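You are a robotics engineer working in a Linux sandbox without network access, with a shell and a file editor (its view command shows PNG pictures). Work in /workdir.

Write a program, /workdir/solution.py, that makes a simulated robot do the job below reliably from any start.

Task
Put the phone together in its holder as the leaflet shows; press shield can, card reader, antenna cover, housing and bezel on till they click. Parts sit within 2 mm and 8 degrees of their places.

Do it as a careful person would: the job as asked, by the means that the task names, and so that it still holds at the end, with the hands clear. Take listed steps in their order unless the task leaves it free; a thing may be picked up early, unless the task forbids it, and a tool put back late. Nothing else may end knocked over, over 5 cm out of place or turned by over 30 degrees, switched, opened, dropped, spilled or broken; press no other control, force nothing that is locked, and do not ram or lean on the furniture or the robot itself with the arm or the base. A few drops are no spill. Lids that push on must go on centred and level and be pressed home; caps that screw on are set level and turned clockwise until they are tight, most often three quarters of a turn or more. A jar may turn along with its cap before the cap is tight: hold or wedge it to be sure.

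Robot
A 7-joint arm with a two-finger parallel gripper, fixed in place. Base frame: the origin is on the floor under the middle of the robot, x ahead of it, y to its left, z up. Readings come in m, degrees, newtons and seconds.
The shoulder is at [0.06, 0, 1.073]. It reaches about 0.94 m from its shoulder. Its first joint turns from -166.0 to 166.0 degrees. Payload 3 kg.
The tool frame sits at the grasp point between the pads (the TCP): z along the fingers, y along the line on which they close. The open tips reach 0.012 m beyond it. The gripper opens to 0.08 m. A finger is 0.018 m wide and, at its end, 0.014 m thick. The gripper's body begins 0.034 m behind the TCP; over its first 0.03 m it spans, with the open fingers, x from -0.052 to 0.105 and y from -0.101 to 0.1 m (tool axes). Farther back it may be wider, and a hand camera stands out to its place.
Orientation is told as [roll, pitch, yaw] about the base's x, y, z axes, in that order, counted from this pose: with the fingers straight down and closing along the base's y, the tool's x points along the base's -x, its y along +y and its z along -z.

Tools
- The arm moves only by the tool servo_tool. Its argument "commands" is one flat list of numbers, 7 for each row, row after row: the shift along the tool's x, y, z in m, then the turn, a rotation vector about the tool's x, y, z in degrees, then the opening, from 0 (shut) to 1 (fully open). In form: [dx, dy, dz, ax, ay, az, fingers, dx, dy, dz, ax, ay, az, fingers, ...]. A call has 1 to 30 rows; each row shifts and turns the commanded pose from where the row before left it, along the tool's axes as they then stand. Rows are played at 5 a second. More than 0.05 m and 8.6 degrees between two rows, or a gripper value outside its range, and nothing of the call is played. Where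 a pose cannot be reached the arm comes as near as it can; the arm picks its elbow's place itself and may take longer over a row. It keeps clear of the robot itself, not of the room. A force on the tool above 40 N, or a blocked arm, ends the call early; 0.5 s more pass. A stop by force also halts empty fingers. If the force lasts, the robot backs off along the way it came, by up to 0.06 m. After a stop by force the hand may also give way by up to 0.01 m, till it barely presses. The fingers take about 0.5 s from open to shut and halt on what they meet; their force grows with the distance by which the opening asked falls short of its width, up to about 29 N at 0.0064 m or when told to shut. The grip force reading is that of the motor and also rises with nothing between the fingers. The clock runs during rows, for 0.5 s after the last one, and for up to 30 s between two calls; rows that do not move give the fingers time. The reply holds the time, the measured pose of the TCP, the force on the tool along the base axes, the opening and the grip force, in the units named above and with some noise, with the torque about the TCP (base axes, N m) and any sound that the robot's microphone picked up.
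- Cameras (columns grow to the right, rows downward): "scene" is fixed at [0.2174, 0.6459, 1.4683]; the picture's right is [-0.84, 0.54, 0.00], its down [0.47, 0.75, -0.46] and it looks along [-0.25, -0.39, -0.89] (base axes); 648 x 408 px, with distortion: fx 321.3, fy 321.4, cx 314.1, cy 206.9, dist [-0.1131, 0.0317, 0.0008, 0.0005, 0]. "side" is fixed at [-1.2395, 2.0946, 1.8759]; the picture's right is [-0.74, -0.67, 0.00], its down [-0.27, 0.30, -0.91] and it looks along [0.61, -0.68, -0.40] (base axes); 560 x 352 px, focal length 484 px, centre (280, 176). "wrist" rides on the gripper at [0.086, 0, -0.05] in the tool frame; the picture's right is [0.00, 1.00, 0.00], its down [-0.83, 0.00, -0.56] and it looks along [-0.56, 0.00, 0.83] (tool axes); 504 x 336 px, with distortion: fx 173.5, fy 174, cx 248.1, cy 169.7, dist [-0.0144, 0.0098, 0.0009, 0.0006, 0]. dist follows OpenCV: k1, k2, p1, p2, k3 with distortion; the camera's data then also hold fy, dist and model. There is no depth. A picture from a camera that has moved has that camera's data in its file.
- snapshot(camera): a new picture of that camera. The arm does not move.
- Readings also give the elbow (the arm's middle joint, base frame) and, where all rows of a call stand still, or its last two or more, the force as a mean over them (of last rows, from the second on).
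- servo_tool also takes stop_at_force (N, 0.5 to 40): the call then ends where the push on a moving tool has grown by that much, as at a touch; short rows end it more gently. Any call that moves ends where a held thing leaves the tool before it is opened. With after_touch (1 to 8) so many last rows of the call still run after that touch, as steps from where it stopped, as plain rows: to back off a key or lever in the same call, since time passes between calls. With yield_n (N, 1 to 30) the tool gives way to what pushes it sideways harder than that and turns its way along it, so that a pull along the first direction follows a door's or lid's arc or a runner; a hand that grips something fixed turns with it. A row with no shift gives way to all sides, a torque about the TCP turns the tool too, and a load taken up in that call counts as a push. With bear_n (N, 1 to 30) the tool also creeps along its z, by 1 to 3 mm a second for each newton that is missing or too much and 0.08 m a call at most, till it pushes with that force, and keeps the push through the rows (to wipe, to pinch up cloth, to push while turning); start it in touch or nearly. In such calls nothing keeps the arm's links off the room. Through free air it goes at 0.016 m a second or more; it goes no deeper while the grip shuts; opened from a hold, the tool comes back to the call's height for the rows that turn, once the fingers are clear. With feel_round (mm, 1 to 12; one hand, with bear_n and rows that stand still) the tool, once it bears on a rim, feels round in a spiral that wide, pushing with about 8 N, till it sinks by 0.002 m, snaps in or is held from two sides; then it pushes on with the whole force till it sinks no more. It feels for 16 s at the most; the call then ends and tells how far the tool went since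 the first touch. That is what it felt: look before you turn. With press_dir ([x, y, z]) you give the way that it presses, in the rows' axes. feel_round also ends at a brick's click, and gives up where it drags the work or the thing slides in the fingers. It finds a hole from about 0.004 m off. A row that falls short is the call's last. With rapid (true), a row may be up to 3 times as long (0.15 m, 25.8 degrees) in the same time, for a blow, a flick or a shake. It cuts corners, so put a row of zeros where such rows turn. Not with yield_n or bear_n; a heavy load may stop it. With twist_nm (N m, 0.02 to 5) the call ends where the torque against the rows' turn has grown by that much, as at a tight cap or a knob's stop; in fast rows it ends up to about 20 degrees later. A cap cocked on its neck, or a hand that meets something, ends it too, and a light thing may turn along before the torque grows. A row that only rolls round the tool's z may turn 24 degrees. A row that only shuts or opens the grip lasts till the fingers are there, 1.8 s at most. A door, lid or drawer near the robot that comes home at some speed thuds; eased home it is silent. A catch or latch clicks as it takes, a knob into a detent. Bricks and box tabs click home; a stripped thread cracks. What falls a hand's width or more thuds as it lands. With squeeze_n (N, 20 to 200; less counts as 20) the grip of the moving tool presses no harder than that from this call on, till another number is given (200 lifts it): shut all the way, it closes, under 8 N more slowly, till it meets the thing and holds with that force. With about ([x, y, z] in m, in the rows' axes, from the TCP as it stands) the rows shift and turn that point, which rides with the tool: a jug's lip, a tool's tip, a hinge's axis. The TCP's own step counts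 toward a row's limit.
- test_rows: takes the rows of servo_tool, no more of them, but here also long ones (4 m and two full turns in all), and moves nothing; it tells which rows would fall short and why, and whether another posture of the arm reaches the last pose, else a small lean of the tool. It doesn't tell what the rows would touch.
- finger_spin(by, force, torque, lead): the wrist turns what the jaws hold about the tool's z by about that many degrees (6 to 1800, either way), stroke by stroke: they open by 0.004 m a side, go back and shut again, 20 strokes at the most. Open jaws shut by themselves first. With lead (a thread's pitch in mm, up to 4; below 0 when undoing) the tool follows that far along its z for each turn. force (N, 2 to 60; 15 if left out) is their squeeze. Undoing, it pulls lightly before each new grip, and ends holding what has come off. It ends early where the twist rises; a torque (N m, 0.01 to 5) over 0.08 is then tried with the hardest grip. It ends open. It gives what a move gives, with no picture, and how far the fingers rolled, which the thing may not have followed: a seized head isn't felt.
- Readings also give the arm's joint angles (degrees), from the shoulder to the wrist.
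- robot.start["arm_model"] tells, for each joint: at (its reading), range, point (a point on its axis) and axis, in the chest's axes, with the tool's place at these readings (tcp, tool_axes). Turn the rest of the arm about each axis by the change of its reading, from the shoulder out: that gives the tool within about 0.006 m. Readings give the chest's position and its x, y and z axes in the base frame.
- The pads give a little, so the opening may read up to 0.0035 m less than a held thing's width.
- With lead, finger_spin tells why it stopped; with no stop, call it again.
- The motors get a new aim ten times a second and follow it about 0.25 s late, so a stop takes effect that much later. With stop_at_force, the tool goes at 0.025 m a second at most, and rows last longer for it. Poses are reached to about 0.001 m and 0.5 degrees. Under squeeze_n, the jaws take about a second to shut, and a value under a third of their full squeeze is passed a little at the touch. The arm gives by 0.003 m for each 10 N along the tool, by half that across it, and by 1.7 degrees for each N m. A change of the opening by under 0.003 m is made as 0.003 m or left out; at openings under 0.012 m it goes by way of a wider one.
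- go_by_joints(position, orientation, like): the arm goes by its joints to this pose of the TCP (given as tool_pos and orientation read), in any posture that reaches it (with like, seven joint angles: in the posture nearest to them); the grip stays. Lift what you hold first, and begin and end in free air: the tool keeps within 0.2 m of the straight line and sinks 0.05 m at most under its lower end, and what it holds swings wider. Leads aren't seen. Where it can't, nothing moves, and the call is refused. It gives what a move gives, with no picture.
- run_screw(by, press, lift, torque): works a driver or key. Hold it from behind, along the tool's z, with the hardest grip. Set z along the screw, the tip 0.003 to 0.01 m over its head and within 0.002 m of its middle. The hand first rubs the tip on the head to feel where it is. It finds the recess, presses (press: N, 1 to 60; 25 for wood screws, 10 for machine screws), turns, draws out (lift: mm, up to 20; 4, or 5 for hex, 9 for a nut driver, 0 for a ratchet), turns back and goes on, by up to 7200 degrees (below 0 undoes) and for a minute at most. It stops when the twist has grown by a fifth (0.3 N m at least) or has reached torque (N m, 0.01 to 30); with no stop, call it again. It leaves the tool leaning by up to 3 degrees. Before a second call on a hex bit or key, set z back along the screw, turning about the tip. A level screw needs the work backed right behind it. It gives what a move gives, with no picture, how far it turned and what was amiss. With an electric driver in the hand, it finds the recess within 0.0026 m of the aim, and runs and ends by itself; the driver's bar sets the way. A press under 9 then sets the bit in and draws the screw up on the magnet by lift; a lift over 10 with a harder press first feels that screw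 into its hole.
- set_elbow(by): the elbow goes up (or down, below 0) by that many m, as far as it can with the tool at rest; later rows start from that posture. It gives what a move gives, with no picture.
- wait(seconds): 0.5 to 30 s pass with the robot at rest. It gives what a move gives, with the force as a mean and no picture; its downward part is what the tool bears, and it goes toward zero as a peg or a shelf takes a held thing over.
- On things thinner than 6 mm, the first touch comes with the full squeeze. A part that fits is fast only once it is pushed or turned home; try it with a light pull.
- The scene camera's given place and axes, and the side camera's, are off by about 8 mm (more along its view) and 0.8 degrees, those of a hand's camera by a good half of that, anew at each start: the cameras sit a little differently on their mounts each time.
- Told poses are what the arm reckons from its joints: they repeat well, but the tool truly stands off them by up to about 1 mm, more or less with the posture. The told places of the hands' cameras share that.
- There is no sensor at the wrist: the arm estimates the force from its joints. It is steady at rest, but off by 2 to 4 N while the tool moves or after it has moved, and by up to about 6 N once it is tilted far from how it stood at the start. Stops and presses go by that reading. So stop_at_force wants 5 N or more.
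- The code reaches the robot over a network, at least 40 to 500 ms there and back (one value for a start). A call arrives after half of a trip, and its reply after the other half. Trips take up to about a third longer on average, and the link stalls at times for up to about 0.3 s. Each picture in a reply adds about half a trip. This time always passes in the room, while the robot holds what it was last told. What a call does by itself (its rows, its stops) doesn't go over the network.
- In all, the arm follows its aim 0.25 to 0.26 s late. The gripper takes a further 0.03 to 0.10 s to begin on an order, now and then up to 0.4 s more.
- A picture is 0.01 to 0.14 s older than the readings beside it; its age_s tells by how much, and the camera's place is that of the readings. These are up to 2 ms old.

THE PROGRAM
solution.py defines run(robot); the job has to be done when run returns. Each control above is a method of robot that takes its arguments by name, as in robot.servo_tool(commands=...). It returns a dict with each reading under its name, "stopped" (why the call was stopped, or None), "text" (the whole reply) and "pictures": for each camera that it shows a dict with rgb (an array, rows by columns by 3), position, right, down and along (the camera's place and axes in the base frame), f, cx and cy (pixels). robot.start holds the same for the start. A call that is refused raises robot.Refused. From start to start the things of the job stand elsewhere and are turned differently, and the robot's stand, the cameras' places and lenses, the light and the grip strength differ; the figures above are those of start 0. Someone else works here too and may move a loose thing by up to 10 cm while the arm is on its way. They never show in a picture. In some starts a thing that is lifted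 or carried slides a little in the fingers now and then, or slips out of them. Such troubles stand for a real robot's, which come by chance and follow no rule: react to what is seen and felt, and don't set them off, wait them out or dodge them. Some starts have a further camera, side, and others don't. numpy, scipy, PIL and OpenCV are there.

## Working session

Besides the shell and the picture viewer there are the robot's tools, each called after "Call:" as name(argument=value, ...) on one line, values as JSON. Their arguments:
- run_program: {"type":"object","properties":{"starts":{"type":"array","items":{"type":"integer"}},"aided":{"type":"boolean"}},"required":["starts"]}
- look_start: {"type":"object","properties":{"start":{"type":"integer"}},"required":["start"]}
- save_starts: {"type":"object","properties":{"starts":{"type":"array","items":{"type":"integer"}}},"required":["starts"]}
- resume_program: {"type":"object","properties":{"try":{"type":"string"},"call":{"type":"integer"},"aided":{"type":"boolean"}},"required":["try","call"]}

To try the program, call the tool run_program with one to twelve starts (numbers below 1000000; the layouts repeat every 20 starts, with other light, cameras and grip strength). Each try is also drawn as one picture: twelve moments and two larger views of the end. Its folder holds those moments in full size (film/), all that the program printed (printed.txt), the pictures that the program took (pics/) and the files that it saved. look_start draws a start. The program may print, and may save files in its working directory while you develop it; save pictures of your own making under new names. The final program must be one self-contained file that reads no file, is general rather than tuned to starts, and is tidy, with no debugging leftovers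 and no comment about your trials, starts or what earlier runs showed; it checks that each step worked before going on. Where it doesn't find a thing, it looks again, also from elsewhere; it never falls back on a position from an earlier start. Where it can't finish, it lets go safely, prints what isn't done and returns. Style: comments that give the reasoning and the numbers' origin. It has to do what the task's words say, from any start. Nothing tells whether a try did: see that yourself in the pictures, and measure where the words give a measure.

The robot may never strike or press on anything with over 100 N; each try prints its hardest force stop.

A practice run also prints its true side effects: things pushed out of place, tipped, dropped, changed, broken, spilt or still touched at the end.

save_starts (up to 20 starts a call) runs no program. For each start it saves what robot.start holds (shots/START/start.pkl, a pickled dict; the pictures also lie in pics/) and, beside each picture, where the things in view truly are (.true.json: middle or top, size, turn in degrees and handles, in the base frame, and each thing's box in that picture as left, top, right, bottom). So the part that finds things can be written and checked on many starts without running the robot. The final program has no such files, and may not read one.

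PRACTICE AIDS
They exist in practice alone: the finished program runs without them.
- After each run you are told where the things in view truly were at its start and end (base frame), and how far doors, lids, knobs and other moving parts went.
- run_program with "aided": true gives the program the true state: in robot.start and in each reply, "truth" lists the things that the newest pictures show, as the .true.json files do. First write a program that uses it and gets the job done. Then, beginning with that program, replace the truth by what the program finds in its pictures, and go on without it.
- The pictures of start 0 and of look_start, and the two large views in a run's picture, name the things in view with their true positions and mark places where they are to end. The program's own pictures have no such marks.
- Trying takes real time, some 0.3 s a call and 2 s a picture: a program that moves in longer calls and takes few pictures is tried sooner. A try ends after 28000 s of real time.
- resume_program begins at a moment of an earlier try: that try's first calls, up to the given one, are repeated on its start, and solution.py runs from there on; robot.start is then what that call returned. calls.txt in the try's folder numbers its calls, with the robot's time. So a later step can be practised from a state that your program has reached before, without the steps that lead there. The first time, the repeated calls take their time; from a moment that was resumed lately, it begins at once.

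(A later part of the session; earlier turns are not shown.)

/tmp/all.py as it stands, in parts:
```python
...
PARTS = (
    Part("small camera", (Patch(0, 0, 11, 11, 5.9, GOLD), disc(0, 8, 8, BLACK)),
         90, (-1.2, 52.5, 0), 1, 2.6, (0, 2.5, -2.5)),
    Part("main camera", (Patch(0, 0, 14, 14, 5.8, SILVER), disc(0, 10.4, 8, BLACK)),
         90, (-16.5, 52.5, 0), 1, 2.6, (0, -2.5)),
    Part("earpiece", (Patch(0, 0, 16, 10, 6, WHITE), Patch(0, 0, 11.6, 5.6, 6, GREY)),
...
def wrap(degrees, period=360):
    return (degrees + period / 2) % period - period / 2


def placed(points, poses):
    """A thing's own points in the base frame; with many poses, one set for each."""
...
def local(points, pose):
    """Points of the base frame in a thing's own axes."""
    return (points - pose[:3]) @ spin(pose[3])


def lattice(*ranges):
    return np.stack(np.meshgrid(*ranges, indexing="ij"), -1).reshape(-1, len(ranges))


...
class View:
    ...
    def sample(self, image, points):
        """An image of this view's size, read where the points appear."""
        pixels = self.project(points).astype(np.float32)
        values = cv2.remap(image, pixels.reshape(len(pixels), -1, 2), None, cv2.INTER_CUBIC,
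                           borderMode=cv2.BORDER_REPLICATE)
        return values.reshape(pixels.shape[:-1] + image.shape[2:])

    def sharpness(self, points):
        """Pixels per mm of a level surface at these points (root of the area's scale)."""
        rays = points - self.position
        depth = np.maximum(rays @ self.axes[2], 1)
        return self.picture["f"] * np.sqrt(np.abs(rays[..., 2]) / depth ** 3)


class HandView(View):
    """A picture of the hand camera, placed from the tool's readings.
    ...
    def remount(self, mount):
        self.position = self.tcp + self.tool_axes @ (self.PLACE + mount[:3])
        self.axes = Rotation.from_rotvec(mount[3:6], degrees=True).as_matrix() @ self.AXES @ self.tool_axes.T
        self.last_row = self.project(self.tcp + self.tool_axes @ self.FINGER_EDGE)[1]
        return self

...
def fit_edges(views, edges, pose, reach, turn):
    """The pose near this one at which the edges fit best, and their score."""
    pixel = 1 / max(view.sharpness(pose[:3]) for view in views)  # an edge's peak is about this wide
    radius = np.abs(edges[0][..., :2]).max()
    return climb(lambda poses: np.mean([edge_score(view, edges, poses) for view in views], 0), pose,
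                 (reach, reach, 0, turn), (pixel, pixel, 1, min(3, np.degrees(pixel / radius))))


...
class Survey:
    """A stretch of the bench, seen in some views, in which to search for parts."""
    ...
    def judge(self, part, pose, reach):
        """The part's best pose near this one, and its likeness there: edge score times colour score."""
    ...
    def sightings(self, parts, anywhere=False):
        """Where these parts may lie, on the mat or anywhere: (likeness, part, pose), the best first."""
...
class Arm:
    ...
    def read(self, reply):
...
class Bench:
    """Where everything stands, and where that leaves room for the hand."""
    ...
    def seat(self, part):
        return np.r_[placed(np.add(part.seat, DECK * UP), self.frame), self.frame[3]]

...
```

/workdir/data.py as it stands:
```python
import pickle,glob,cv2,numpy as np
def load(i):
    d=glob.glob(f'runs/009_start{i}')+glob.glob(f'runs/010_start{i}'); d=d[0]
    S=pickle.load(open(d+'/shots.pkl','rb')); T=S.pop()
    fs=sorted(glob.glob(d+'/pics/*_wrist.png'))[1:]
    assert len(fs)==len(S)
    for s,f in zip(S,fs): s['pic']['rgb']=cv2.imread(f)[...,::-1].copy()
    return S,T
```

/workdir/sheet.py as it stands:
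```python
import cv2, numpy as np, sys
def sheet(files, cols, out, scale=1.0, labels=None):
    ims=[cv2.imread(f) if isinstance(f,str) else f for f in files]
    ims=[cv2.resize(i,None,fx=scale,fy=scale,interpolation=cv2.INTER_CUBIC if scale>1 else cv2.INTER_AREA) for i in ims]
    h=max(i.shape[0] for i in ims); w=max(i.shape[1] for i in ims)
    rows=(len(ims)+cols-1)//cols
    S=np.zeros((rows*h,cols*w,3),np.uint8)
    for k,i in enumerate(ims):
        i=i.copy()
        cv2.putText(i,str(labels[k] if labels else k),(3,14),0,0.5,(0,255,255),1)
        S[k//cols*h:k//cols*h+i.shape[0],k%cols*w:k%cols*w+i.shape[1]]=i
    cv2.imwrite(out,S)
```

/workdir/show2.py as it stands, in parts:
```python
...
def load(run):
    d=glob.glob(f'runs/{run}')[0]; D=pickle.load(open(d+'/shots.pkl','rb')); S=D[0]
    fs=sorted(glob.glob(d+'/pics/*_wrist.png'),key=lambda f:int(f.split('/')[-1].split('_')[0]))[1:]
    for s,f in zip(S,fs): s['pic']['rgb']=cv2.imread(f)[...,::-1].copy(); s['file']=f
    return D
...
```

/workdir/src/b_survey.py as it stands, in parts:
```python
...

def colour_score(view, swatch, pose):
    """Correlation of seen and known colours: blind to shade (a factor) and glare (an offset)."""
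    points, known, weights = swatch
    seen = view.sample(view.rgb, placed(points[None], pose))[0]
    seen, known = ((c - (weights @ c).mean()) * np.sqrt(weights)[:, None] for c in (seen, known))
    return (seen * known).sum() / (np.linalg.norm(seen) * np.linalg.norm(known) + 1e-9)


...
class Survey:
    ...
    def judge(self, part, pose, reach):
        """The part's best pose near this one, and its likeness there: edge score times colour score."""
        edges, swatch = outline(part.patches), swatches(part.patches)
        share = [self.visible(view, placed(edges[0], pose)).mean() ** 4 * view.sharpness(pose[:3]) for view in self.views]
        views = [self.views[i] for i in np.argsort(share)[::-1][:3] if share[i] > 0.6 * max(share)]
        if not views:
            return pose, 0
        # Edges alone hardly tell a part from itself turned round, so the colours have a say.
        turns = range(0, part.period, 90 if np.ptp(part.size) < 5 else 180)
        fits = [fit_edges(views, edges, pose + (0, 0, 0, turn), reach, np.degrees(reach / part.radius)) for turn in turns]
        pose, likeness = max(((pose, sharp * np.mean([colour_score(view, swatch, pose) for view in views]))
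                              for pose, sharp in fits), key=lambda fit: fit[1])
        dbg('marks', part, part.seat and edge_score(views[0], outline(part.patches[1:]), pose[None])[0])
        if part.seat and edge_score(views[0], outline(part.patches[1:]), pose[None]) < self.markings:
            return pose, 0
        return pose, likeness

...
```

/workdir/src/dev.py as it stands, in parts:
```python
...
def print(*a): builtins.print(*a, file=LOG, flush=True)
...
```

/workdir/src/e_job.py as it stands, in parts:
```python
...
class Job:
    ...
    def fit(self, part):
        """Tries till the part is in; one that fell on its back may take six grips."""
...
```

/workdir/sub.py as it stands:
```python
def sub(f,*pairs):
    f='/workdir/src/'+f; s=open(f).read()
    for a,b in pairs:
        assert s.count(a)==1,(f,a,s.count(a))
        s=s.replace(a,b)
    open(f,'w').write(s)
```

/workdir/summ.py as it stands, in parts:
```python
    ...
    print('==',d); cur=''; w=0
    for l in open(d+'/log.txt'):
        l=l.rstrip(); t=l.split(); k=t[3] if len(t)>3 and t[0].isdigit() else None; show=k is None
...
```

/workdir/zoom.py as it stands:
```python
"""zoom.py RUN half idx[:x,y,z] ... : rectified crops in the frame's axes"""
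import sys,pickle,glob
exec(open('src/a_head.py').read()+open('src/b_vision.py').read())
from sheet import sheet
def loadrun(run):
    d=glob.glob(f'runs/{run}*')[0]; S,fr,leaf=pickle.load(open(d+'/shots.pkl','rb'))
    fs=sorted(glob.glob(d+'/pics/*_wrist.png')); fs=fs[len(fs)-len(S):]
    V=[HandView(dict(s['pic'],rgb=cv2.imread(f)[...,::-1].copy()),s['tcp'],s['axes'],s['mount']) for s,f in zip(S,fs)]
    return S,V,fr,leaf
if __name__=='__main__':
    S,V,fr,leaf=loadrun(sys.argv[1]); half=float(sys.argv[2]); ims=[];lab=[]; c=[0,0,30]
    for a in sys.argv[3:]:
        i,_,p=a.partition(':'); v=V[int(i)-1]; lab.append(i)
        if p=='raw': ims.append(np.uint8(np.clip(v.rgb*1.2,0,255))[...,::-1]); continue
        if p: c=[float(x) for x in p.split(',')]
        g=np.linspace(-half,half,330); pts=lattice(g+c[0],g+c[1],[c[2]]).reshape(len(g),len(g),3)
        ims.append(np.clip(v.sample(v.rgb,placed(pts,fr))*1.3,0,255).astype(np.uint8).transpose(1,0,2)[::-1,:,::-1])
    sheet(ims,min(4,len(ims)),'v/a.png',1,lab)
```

```bash
cd /workdir; cat > z3.py <<'E'
"""z3.py "[(run,pic,name),..]" half cols : crops in the thing's true axes"""
import sys
from zoom import *
items=eval(sys.argv[1]); half=float(sys.argv[2]); cols=int(sys.argv[3]); px=260; ims=[];lab=[]; C={}
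for run,i,name in items:
    if run not in C: C[run]=loadrun(run)
    S,V,fr,leaf=C[run]; v=V[i-1]; t=S[i-1]['truth'][name]; c=np.r_[np.array(t['centre'][:2])*1000,t['foot_top_z'][1]*1000,t['yaw']]
    g=np.linspace(-half,half,px); pts=lattice(g,g,[0]).reshape(px,px,3)
    ims.append(np.clip(v.sample(v.rgb,placed(pts,c))*1.3,0,255).astype(np.uint8).transpose(1,0,2)[::-1,:,::-1]); lab.append(f"{run[-3:]} {i} t{t['tilt']}")
sheet(ims,min(cols,len(ims)),'v/a.png',1,lab)
print(t)
E
python z3.py "[('023_start%d'%r,i,'loudspeaker') for r,i in ((100,35),(100,56),(101,34),(102,35),(103,34),(107,34),(112,33),(112,48),(112,49),(112,53),(112,54),(112,120),(100,36),(105,35),(107,36))]" 15 5
```

```text
Still running in the background as job /tmp/bash_jobs.1000/7a47374b2b99 (pid 4824).
```

View /workdir/v/a.png

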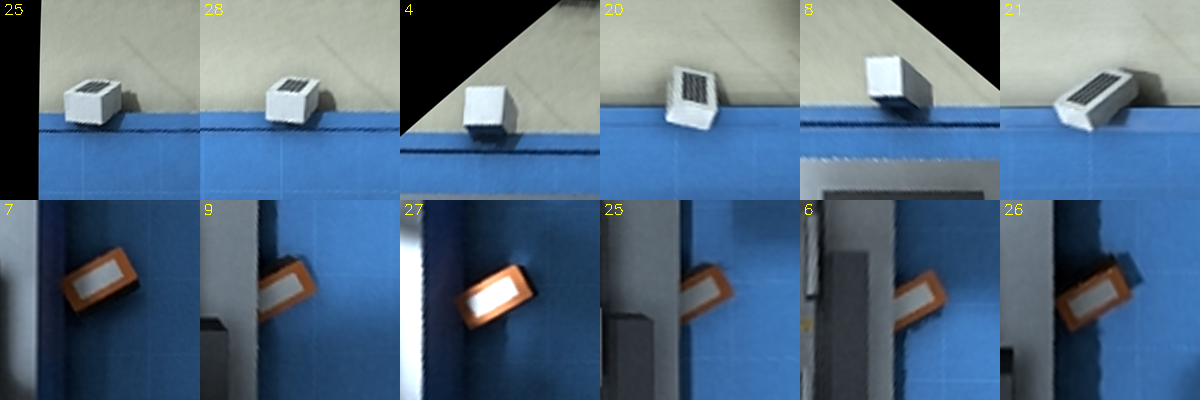

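```bash
cd /workdir; free -m | head -2; python - <<'E'
s=open('zoom.py').read()
s=s.replace("""    V=[HandView(dict(s['pic'],rgb=cv2.imread(f)[...,::-1].copy()),s['tcp'],s['axes'],s['mount']) for s,f in zip(S,fs)]
""","""    class Lazy:
        def __len__(_): return len(S)
        def __getitem__(me,i):
            if isinstance(i,slice): return [me[k] for k in range(len(S))[i]]
            s=S[i]; return HandView(dict(s['pic'],rgb=cv2.imread(fs[i])[...,::-1].copy()),s['tcp'],s['axes'],s['mount'])
    V=Lazy()
""")
open('zoom.py','w').write(s)
E
timeout 200 python z3.py "[('023_start%d'%r,i,'loudspeaker') for r,i in ((100,35),(100,56),(101,34),(102,35),(103,34),(107,34),(112,33),(112,48),(112,49),(112,53),(112,54),(112,120),(100,36),(105,35),(107,36))]" 15 5
```

```text
               total        used        free      shared  buff/cache   available
Mem:            3984         256        3817          13          68        3728
{'name': 'loudspeaker', 'centre': [0.383, 0.587, 0.777], 'size': [0.02, 0.018, 0.006], 'yaw': -45.0, 'tilt': 0, 'foot_top_z': [0.774, 0.779]}
```

View /workdir/v/a.png

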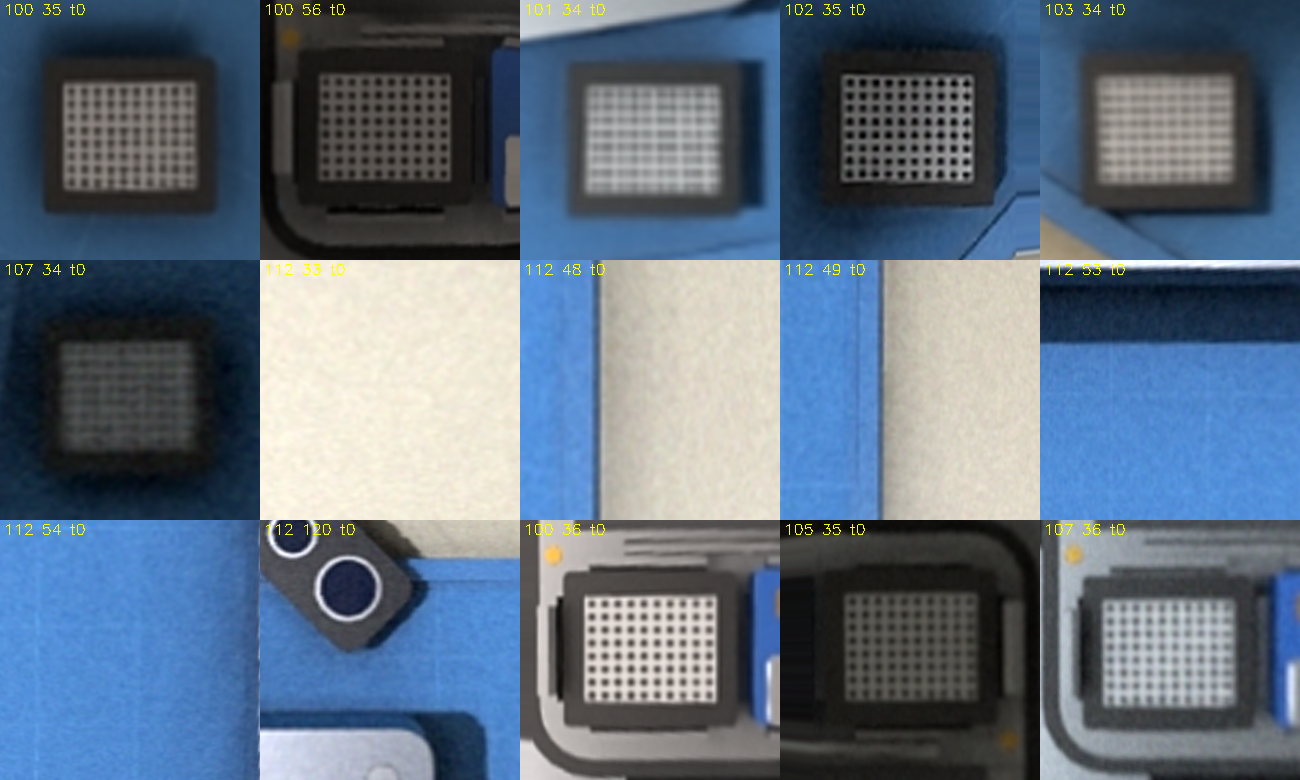

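```bash
cd /workdir; ls runs/023_start112/pics | grep -c wrist.png; ls runs/023_start112/pics | grep wrist.png | sed -n '1,4p;150,156p' | xargs; ls runs/023_start112/pics | grep wrist.png | tail -3; python - <<'E'
import pickle
S=pickle.load(open('runs/023_start112/shots.pkl','rb'))[0]; print(len(S),[s['call'] for s in S[:4]])
E
cat t12.py; cat t13.py; df -h /workdir | tail -1
```

```text
227
000_wrist.png 004_wrist.png 006_wrist.png 009_wrist.png 413_wrist.png 415_wrist.png 418_wrist.png 420_wrist.png 422_wrist.png 439_wrist.png 441_wrist.png
993_wrist.png
995_wrist.png
998_wrist.png
226 [3, 5, 7, 9]
import pickle,sys,glob
from zoom import *
exec(open('src/b_survey.py').read())
from data import load
np.set_printoptions(suppress=True,linewidth=200,precision=2)
CAL=pickle.load(open('cal20b.pkl','rb')); R={p.name:[] for p in PARTS}
def dbg(*a): pass
def meas(v,fr,p,true):
    S=Survey([v],fr,true[:3],(1,1)); q,l=S.judge(p,true,2)
    m=edge_score(v,outline(p.patches[1:]),q[None])[0]
    pts,kn,w=swatches(p.patches); inn=(np.abs(pts[:,:2])<p.size/2).all(1)
    r=colour_score(v,(pts[inn],kn[inn],w[inn]/w[inn].sum()),q)
    return l,m,r
for n in range(20):
    S,T=load(n); m,fr=CAL[n]
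    for p in PARTS:
        t=T[p.name]; true=np.array([t['centre'][0]*1000,t['centre'][1]*1000,fr[2],t['yaw']])
        if t['tilt']: continue
        s=[s for s in S if s['tag']=='close '+p.name][0]; v=HandView(s['pic'],s['p']*1000,s['R'],m)
        R[p.name].append(meas(v,fr,p,true))
for k,v in R.items(): v=np.sort(np.array(v),0); print(k,v[0],v[2],v[10])
S,V,fr,leaf=loadrun('022_start14'); P={p.name:p for p in PARTS}
for i,name in [(20,'card reader'),(29,'shield can'),(38,'earpiece'),(49,'haptic motor'),(59,'camera bezel')]:
    for j in (i,i+1):
        t=S[j-1]['truth'][name]; true=np.array([t['centre'][0]*1000,t['centre'][1]*1000,fr[2],t['yaw']]); print(name,np.array(meas(V[j-1],fr,P[name],true)),end=' ')
    print()
"""t13.py RUN firstview count [fitted]: offline survey on a run's pictures"""
import sys,time
from zoom import *
exec(''.join(open(f'src/{f}.py').read() for f in('b_survey','c_arm','d_plan')))
np.set_printoptions(suppress=True,linewidth=200,precision=1)
S,V,fr,leaf=loadrun(sys.argv[1]); a=int(sys.argv[2])-1; V=V[a:a+int(sys.argv[3])]; T=S[a+len(V)-1]['truth']
B=Bench(None,fr); B.fitted=list(PARTS[:int(sys.argv[4])]) if len(sys.argv)>4 else []; parts=[p for p in PARTS if p not in B.fitted]
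L={}
def dbg(*a): pass
t0=time.time(); U=Survey(V,B,fr,(310,170),10)
for _ in range(2):
    for l,p,q in U.sightings([p for p in parts if p.name not in B.loose]):
        if l>.5 and p.name not in B.loose and not B.taken(p,q): B.loose[p.name]=p,q; L[p.name]=l
print(round(time.time()-t0))
for p in parts:
    t=T[p.name]; c=np.array(t['centre'])*1000
    if p.name in B.loose:
        l,q=B.loose[p.name]
        if np.hypot(*(c-q[:3])[:2])<2.5 and not t['tilt']: continue
        print(p.name,local(q[:3],fr),round(L[p.name],2)); del B.loose[p.name]
    print(p.name,'true',local(c,fr),t['tilt']); tried={False:[],True:[]}
    for l,look,q in U.sightings((p,*p.overturned),True):
        places=tried[q[2]>fr[2]]
        if len(places)<4 and all(np.linalg.norm(q[:2]-x)>10 for x in places): places.append(q[:2]); print('   ',look.size,local(q[:3],fr),round(l,2))
print(round(time.time()-t0))
/dev/vda        252G  2.4G   79G   3% /
```

```bash
cd /workdir; sed -i "s#fs=sorted(glob.glob(d+'/pics/\*_wrist.png'));#fs=sorted(glob.glob(d+'/pics/*_wrist.png'),key=lambda f:int(f.split('/')[-1].split('_')[0]));#" zoom.py; grep -n "fs=" zoom.py
cat > t14.py <<'E'
"""judge on all close-ups (mat and seat) of the runs >= given; errors against the truth"""
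import sys,glob,re,time
from zoom import *
exec(''.join(open(f'src/{f}.py').read() for f in('b_survey','c_arm','d_plan')))
np.set_printoptions(suppress=True,linewidth=200,precision=2)
def dbg(*a): pass
P={p.name:p for p in PARTS}; R={}; rng=np.random.default_rng(0); t0=time.time()
names=sys.argv[2:] 
for d in sorted(glob.glob('runs/'+sys.argv[1]+'*')):
    S,V,fr,leaf=loadrun(d[5:]); B=Bench(None,fr); done=set()
    for l in open(d+'/log.txt'):
        t=l.split()
        if len(t)<5 or t[3] not in('pick','seat'): continue
        i=int(t[2][1:])-1
        if t[3]=='pick': cur=l[l.index('pick')+5:l.index(' like')].lower()
        v=V[i]
        cands=[cur] if t[3]=='pick' else [p.name for p in PARTS if p.name in S[i]['truth'] and np.linalg.norm(B.seat(p)[:2]-np.array(S[i]['truth'][p.name]['centre'][:2])*1000)<3 and np.linalg.norm(v.position[:2]-B.seat(p)[:2])<max(14,p.radius)]
        if t[3]=='seat' and cur in cands: cands=[cur]
        elif t[3]=='seat': cands=[c for c in cands if not P[c].clicks][:1]
        for n in cands:
            if names and n not in names or (i,n) in done: continue
            done.add((i,n)); p=P[n]; tr=S[i]['truth'][n]
            if tr['tilt']: continue
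            true=np.r_[np.array(tr['centre'][:2])*1000,fr[2],tr['yaw']]
            if t[3]=='seat':
                true[2]=B.seat(p)[2]+1.3*p.clicks
                q,like=Survey([v],B,true,(12,12),p.radius+2,1).judge(p,np.r_[B.seat(p)[:2],true[2],fr[3]],3)
            else:
                if abs(tr['foot_top_z'][0]*1000-fr[2])>2 or np.linalg.norm(v.position[:2]-true[:2])>60: continue
                s=Survey([v],B,true+(*rng.uniform(-2,2,2),0,0),(12,12),p.radius+2,1).sightings([p])
                like,_,q=s[0]
            e=(np.hypot(*(q-true)[:2]),abs(wrap(q[3]-true[3],p.period)),like)
            R.setdefault((n,t[3]),[]).append(e)
            if e[0]>1.4 or e[1]>3 or like<.9: print('  ',d[-3:],i+1,n,t[3],np.array(e))
for k,v in sorted(R.items()): v=np.array(v); print(k,len(v),'err',v[:,0].mean().round(2),v[:,0].max().round(2),'like',np.sort(v[:,2])[[0,len(v)//2]])
print(round(time.time()-t0),'s')
E
OMP_NUM_THREADS=1 timeout 550 python t14.py 023
```

```text
7:    fs=sorted(glob.glob(d+'/pics/*_wrist.png'),key=lambda f:int(f.split('/')[-1].split('_')[0])); fs=fs[len(fs)-len(S):]
   100 40 loudspeaker seat [ 2.54 89.35  0.5 ]
   100 41 loudspeaker seat [ 2.58 89.36  0.52]
   100 73 loudspeaker seat [1.85 0.37 1.09]
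   101 26 small camera seat [1.54 1.97 1.39]
   101 28 main camera seat [1.72 0.09 1.87]
   101 41 loudspeaker seat [ 2.73 89.91  0.74]
   101 52 card reader seat [1.52 0.09 1.42]
   102 36 loudspeaker seat [ 1.91 89.76  0.46]
   103 59 pouch battery seat [1.53 0.15 1.72]
   103 63 camera bezel seat [1.44 0.13 1.64]
   105 35 loudspeaker seat [2.86 0.   0.45]
   107 36 loudspeaker seat [ 2.42 89.59  0.73]
   107 37 loudspeaker seat [ 2.17 89.58  0.7 ]
   107 95 loudspeaker seat [2.83 0.7  0.43]
   107 107 card reader seat [1.79 0.14 1.86]
   107 115 back housing seat [0.39 0.21 0.71]
   111 26 small camera pick [1.69 0.39 1.65]
   111 31 earpiece seat [1.74 1.04 1.71]
   111 39 loudspeaker seat [ 3.05 89.38  0.58]
   111 40 loudspeaker seat [4.28 0.1  0.59]
   111 48 shield can seat [1.45 0.14 1.87]
   111 50 card reader pick [1.7 0.1 1.7]
   111 52 pouch battery pick [1.48 0.11 1.92]
   111 62 camera bezel seat [1.47 0.14 1.37]
   112 53 loudspeaker seat [ 1.87 89.27  0.65]
   112 54 loudspeaker seat [ 1.67 89.68  0.64]
   112 119 loudspeaker seat [ 1.96 89.54  0.61]
   112 135 main board seat [  1.86 178.6    0.  ]
   112 136 main board seat [2.24 0.06 0.  ]
('antenna cover', 'pick') 11 err 0.71 1.2 like [1.11 1.39]
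('antenna cover', 'seat') 9 err 0.72 1.21 like [1.02 1.55]
('back housing', 'pick') 5 err 0.69 1.04 like [1.97 2.08]
('back housing', 'seat') 7 err 0.49 0.94 like [0.71 1.5 ]
('camera bezel', 'pick') 7 err 0.62 0.86 like [1.31 1.64]
('camera bezel', 'seat') 7 err 0.66 1.47 like [1.35 1.42]
('card reader', 'pick') 12 err 0.66 1.7 like [1.41 2.09]
('card reader', 'seat') 9 err 0.84 1.79 like [1.42 1.85]
('charging port', 'pick') 14 err 0.54 1.33 like [1.42 1.61]
('charging port', 'seat') 16 err 0.68 1.15 like [1.31 1.6 ]
('earpiece', 'pick') 21 err 0.54 1.29 like [2.22 2.76]
('earpiece', 'seat') 17 err 0.61 1.74 like [1.71 2.62]
('haptic motor', 'pick') 11 err 0.65 1.39 like [1.3  1.86]
('haptic motor', 'seat') 21 err 0.64 1.2 like [1.03 1.71]
('loudspeaker', 'pick') 19 err 0.49 1.12 like [0.98 1.19]
('loudspeaker', 'seat') 28 err 1.51 4.28 like [0.43 1.11]
('main board', 'pick') 11 err 0.6 1.09 like [1.33 1.67]
('main board', 'seat') 20 err 0.73 2.24 like [0.   1.86]
('main camera', 'pick') 12 err 0.75 1.38 like [1.77 2.11]
('main camera', 'seat') 16 err 0.77 1.72 like [1.55 1.97]
('pouch battery', 'pick') 12 err 0.74 1.48 like [1.2  1.92]
('pouch battery', 'seat') 17 err 0.78 1.53 like [1.12 1.61]
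('shield can', 'pick') 12 err 0.49 0.85 like [1.42 1.96]
('shield can', 'seat') 9 err 0.62 1.45 like [1.74 1.87]
('small camera', 'pick') 13 err 0.64 1.69 like [1.46 1.65]
('small camera', 'seat') 22 err 0.77 1.54 like [1.28 1.56]
256 s
```

```bash
cd /workdir; python - <<'E'
from sub import sub
sub('b_survey.py',
('''def colour_score(view, swatch, pose):
    """Correlation of seen and known colours: blind to shade (a factor) and glare (an offset)."""
    points, known, weights = swatch
    seen = view.sample(view.rgb, placed(points[None], pose))[0]
    seen, known = ((c - (weights @ c).mean()) * np.sqrt(weights)[:, None] for c in (seen, known))
    return (seen * known).sum() / (np.linalg.norm(seen) * np.linalg.norm(known) + 1e-9)
''','''def colour_score(views, swatch, poses):
    """Correlation of seen and known colours, for each pose: blind to shade (a factor) and glare (an offset)."""
    points, known, weights = swatch

    def normed(colours):
        colours = (colours - (weights @ colours).mean(-1)[..., None, None]) * np.sqrt(weights)[:, None]
        return colours / (np.linalg.norm(colours, axis=(-2, -1), keepdims=True) + 1e-9)

    # A blur of 0.4 mm evens out the grilles, whose holes are 1.5 mm apart.
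    seen = [view.sample(cv2.GaussianBlur(view.rgb, (0, 0), 0.4 * view.sharpness(poses[0, :3])), placed(points, poses))
            for view in views]
    return (normed(np.array(seen)) * normed(known)).sum((-2, -1)).mean(0)
'''),
('''        # Edges alone hardly tell a part from itself turned round, so the colours have a say.
        turns = range(0, part.period, 90 if np.ptp(part.size) < 5 else 180)
        fits = [fit_edges(views, edges, pose + (0, 0, 0, turn), reach, np.degrees(reach / part.radius)) for turn in turns]
        pose, likeness = max(((pose, sharp * np.mean([colour_score(view, swatch, pose) for view in views]))
                              for pose, sharp in fits), key=lambda fit: fit[1])
''','''        # Edges alone hardly tell a part from itself turned round or a rib's width aside, so the colours lead.
        turns = range(0, part.period, 90 if np.ptp(part.size) < 5 else 180)
        tries = pose + lattice(*[np.arange(-3, 4)] * 2, [0], turns)
        tries = pose, tries[colour_score(views, swatch, tries).argmax()]
        poses, sharp = zip(*(fit_edges(views, edges, pose, 1.2, np.degrees(reach / part.radius)) for pose in tries))
        likeness, pose = max(zip(sharp * colour_score(views, swatch, np.array(poses)), poses), key=lambda fit: fit[0])
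'''))
E
OMP_NUM_THREADS=1 timeout 570 python t14.py 023
```

```text
   101 26 small camera seat [1.54 1.97 1.38]
   101 28 main camera seat [1.72 0.09 1.85]
   101 52 card reader seat [1.52 0.09 1.42]
   103 59 pouch battery seat [1.53 0.15 1.77]
   103 63 camera bezel seat [1.44 0.13 1.51]
   107 107 card reader seat [1.79 0.14 1.86]
   107 115 back housing seat [0.39 0.21 0.71]
   111 26 small camera pick [1.69 0.39 1.63]
   111 31 earpiece seat [1.74 1.04 1.69]
   111 35 loudspeaker seat [1.47 0.14 1.42]
   111 39 loudspeaker seat [1.54 0.38 1.1 ]
   111 40 loudspeaker seat [1.76 0.38 1.59]
   111 48 shield can seat [1.45 0.14 1.45]
   111 50 card reader pick [1.7  0.1  1.69]
   111 52 pouch battery pick [1.48 0.11 1.96]
   111 62 camera bezel seat [1.47 0.14 1.33]
   112 135 main board seat [  4.69 178.6    0.  ]
   112 136 main board seat [1.08 5.19 0.  ]
('antenna cover', 'pick') 11 err 0.7 1.19 like [1.11 1.41]
('antenna cover', 'seat') 9 err 0.72 1.21 like [1.03 1.55]
('back housing', 'pick') 5 err 0.68 1.06 like [1.97 2.07]
('back housing', 'seat') 7 err 0.5 0.96 like [0.71 1.49]
('camera bezel', 'pick') 7 err 0.62 0.86 like [1.29 1.59]
('camera bezel', 'seat') 7 err 0.66 1.47 like [1.31 1.37]
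('card reader', 'pick') 12 err 0.66 1.7 like [1.41 2.09]
('card reader', 'seat') 9 err 0.84 1.79 like [1.42 1.84]
('charging port', 'pick') 14 err 0.54 1.33 like [1.4  1.59]
('charging port', 'seat') 16 err 0.68 1.16 like [1.31 1.59]
('earpiece', 'pick') 21 err 0.54 1.29 like [2.22 2.77]
('earpiece', 'seat') 17 err 0.61 1.74 like [1.69 2.64]
('haptic motor', 'pick') 11 err 0.64 1.39 like [1.28 1.85]
('haptic motor', 'seat') 21 err 0.64 1.2 like [1.03 1.71]
('loudspeaker', 'pick') 19 err 0.5 1.12 like [0.99 1.31]
('loudspeaker', 'seat') 28 err 0.64 1.76 like [1.01 1.63]
('main board', 'pick') 11 err 0.59 1.09 like [1.31 1.69]
('main board', 'seat') 20 err 0.82 4.69 like [0.   1.83]
('main camera', 'pick') 12 err 0.75 1.38 like [1.77 2.1 ]
('main camera', 'seat') 16 err 0.77 1.72 like [1.54 1.97]
('pouch battery', 'pick') 12 err 0.74 1.48 like [1.29 1.97]
('pouch battery', 'seat') 17 err 0.77 1.53 like [1.15 1.68]
('shield can', 'pick') 12 err 0.49 0.85 like [1.19 1.95]
('shield can', 'seat') 9 err 0.62 1.45 like [1.29 1.55]
('small camera', 'pick') 13 err 0.64 1.69 like [1.45 1.64]
('small camera', 'seat') 22 err 0.77 1.54 like [1.27 1.55]
126 s
```

```bash
cd /workdir; grep -h "left the tool\|held thing" runs/023_*/log.txt | cut -c1-250 | head -4; sed -n '/pick POUCH/,$p' runs/023_start100/log.txt | cut -c1-170 | head -24;  python - <<'E'
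from zoom import *
S,V,fr,leaf=loadrun('023_start103'); ims=[]
for i in (3,5,7,9):
    v=V[i-1].remount(S[12]['mount']); gx=np.arange(-55,55,.3); gy=np.arange(-95,95,.3); pts=lattice(gx,gy,[27]).reshape(len(gx),len(gy),3)
    ims.append(np.clip(v.sample(v.rgb,placed(pts,fr))*1.3,0,255).astype(np.uint8).transpose(1,0,2)[::-1,:,::-1]); print(local(v.position,fr))
sheet(ims,4,'v/a.png')
E
```

```text
   STOP ['stopped in row 4: the held thing left the tool; the commanded pose is now the measured one'] [47.8, 28.6, 14.6, 123.1, -13.5, 29.6, 27.3] [0.4, -0.1, 45.2]
pouch battery: stopped in row 4: the held thing left the tool; the commanded pose is now the measured one
   STOP ['stopped in row 5: the held thing left the tool; the commanded pose is now the measured one'] [56.5, 43.8, 10.1, 93.9, -9.9, 43.5, 26.1] [0.1, 0.4, 44.9]
back housing: stopped in row 5: the held thing left the tool; the commanded pose is now the measured one
1104 521 p99 pick POUCH BATTERY like 2.01 t90 s0 l0 g4 0 [ 0.4 -0.1 -0.2] -0 t0 floor 0.2 [-0.5 -0.6]
1110 525 p99 grip w 47.0 lead 3.4 [-0.5 -0.1]
   STOP ['stopped in row 4: the held thing left the tool; the commanded pose is now the measured one'] [47.8, 28.6, 14.6, 123.1, -13.5, 29.6, 27.3] [0.4, -0.1, 45.2]
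pouch battery: stopped in row 4: the held thing left the tool; the commanded pose is now the measured one
1114 527 p99 trouble w 27.3 [-6.  -4.9 64.8]
1124 530 p99 aside -3.3
1137 537 p101 inspect pouch battery over [52 48] like 0.20 at [108.  17.   0.] true at [-54.  17.  -0.] t38
1189 565 p115 survey missing ['pouch battery'] low [] ('back housing', '[ 0.2  3.  -0.2] -0 t0')
1189 565 p115 try pouch battery up [48 52] like 0.66 at [ -7. -71.  24.] true at [-54.  17.  -0.] t38
1244 570 p117 inspect pouch battery up [48 52] like 0.36 at [ -1. -66.  24.] true at [-54.  17.  -0.] t38
1244 570 p117 try pouch battery up [48 52] like 0.55 at [-50.  17.  18.] true at [-54.  17.  -0.] t38
1295 576 p118 pick POUCH BATTERY like 0.99 t0 s-12 l0 g4 None [-1.9  1.8 -0.2] 3 t38 floor 0.0 [0.4 0.1]
1300 580 p118 grip w 52.4 lead 0.5 [-0.2 -0.1]
1312 584 p118 aside 0.5
1333 593 p119 pick POUCH BATTERY like 1.92 t90 s0 l0 g4 0 [-0.5 -0.3 -0.2] 0 t0 floor 0.1 [-0.1  0.7]
1339 597 p119 grip w 47.0 lead 2.6 [0.1 0.5]
1343 599 p119 hover w 47.0
1349 602 p119 put [0. 0.] high 0.2 [-0.2  0.6]
1355 607 p120 seat [0.1 0.1] 0.0 like 1.71 m3.0 [-0.6  0.2 -0.2] -0 t0
1364 610 p120 top 0.1
1368 613 p121 seat [0.2 0.4] 0.0 like 1.61 m2.3 [ 0.1  0.2 -0.2] -0 t0
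1370 615 p122 seat [0.4 0.4] 0.0 like 1.97 m2.7 [ 0.5 -0.4 -0.2] -0 t0
1372 617 p123 seat [-0.1  0.4] -0.3 like 2.83 m3.1 [ 0.2  0.2 -0.2] -0 t0
1374 619 p124 seat [-0.9  0.6] 0.1 like 1.78 m3.1 [-0.6  0.2 -0.2] -0 t0
[-85.68093978 -14.6548514  112.14924815]
[ -1.94638881 -95.11669944 111.07056646]
[ 77.61355334 -10.82441292 111.81006444]
[ -5.46125844  69.1587067  111.4451736 ]
```

View /workdir/v/a.png

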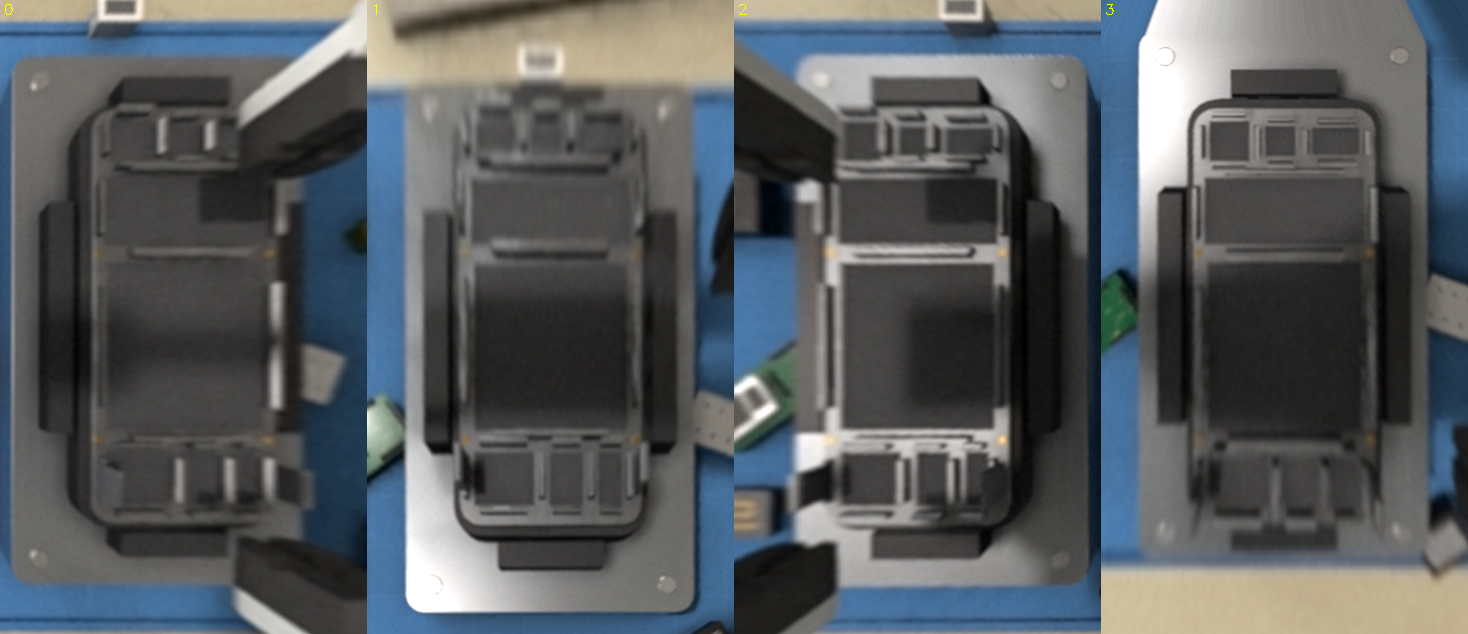

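```bash
cd /workdir; cat t8.py | head -40; grep -c "make_room\|no room" runs/02[03]*/log.txt | grep -v ":0"; sed -n 1,60p runs/023_start109/log.txt | cut -c1-170 | sed -n '14,40p'
```

```text
import time,pickle,sys
exec(''.join(open(f'src/{f}.py').read() for f in('a_head','b_vision','b_survey','c_arm','d_plan')))
from data import load
np.set_printoptions(suppress=True,linewidth=200,precision=1)
class R: pass
for n in range(20):
    S,T=load(n); r=R(); r.start=pickle.load(open(f'shots/{n}/start.pkl','rb')); a=Arm(r)
    P=lambda t,z=747:np.array([t['centre'][0]*1000,t['centre'][1]*1000,z,t['yaw']])
    B=Bench(a,P(T['phone frame'])); l=T['phone leaflet']; B.leaflet=np.r_[(np.array(l['centre'])*1000-spin(l['yaw'])[:,1]*96.5)[:2],740,l['yaw']]
    B.loose={p.name:(p,P(T[p.name])) for p in PARTS}; out=[]; t0=time.time()
    for p in PARTS:
        g=B.best_grip(*B.loose[p.name])
        if g is None: out.append(p.name+' NONE')
        else:
            room=B.grip_room(*g); d=B.rank(*g) is not None; a.tcp,a.heading=g[0].tool(g[1])
            if room<2.5:
                s=f"{p.name[:7]} {'D' if d else 'A'} t{wrap(g[0].turn,90):g} s{g[0].shift:g} l{g[0].lean} g{g[0].gap} r{room:.1f}"
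                if not d:
                    q=B.free_pose(g[0]); g2=B.best_grip(p,q); s+=f' >{B.grip_room(g[0],q):.0f},{B.rank(*g2)}'
                out.append(s)
        del B.loose[p.name]; B.fitted.append(p)
    print(n,round(B.mat[3]+90-a.bearing(B.mat)),round(time.time()-t0,1),' | '.join(out))
runs/023_start105/log.txt:6
runs/023_start109/log.txt:7
 254 110 p28 pick MAIN CAMERA like 1.96 t45 s0 l0 g4 None [-0.3 -0.3  0.5] 0 t0 floor -0.1 [-0.5 -0.4]
 259 114 p28 grip w 18.7 lead 0.0 [ 0.7 -0.7]
 271 119 p28 aside 0.1
 289 128 p29 pick MAIN CAMERA like 2.03 t180 s0 l0 g4 0 [ 0.6 -0.7  0.5] -0 t0 floor -0.2 [-0.2  0.4]
 294 132 p29 grip w 13.0 lead 2.5 [-0.4 -0.1]
 301 134 p29 hover w 13.0
 307 137 p29 put [0. 0.] high -0.1 [ 0.1 -0.1]
 313 142 p30 seat [-0.1  0.2] -0.4 like 1.63 m1.9 [-0.9  0.6  0.5] 0 t0
 320 145 p30 top -0.3
 359 174 p44 survey missing ['earpiece'] low []
 359 174 p44 try earpiece over [16  6] like 0.91 at [-181.   15.   14.] true at [ -8. 122.  -6.] t47
 402 179 p46 inspect earpiece over [16  6] like 0.62 at [-191.   17.   14.] true at [ -8. 122.  -6.] t47
 416 183 p46 feel -9.5 0.5
 416 183 p46 try earpiece over [10 16] like 0.89 at [58. 39.  7.] true at [ -8. 122.  -6.] t47
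 426 188 p48 inspect earpiece over [16  6] like 0.91 at [59. 37.  7.] true at [ -8. 122.  -6.] t47
 440 192 p48 feel -10.4 1.1
 440 192 p48 try earpiece over [10 16] like 0.82 at [194. -57.   7.] true at [ -8. 122.  -6.] t47
 448 197 p50 inspect earpiece over [10 16] like 1.48 at [197. -55.   7.] true at [ -8. 122.  -6.] t47
 460 201 p50 feel -7.4 0.1
 460 201 p50 try earpiece over [10 16] like 0.77 at [261. 171.  -7.] true at [ -8. 122.  -6.] t47
 470 206 p52 inspect earpiece over [16  6] like 0.64 at [249. 158.  -7.] true at [ -8. 122.  -6.] t47
earpiece: the fingers have no room beside it
 470 206 p52 trouble w 0.0 [257.7  76.6  63.3]
 486 210 p54 inspect earpiece over [10 16] like 0.86 at [249. 162.  -7.] true at [ -8. 122.  -6.] t47
earpiece: the fingers have no room beside it
 486 210 p54 trouble w 0.0 [280.4  75.1  62.4]
 502 214 p56 inspect earpiece over [10 16] like 0.88 at [249. 157.  -7.] true at [ -8. 122.  -6.] t47
```

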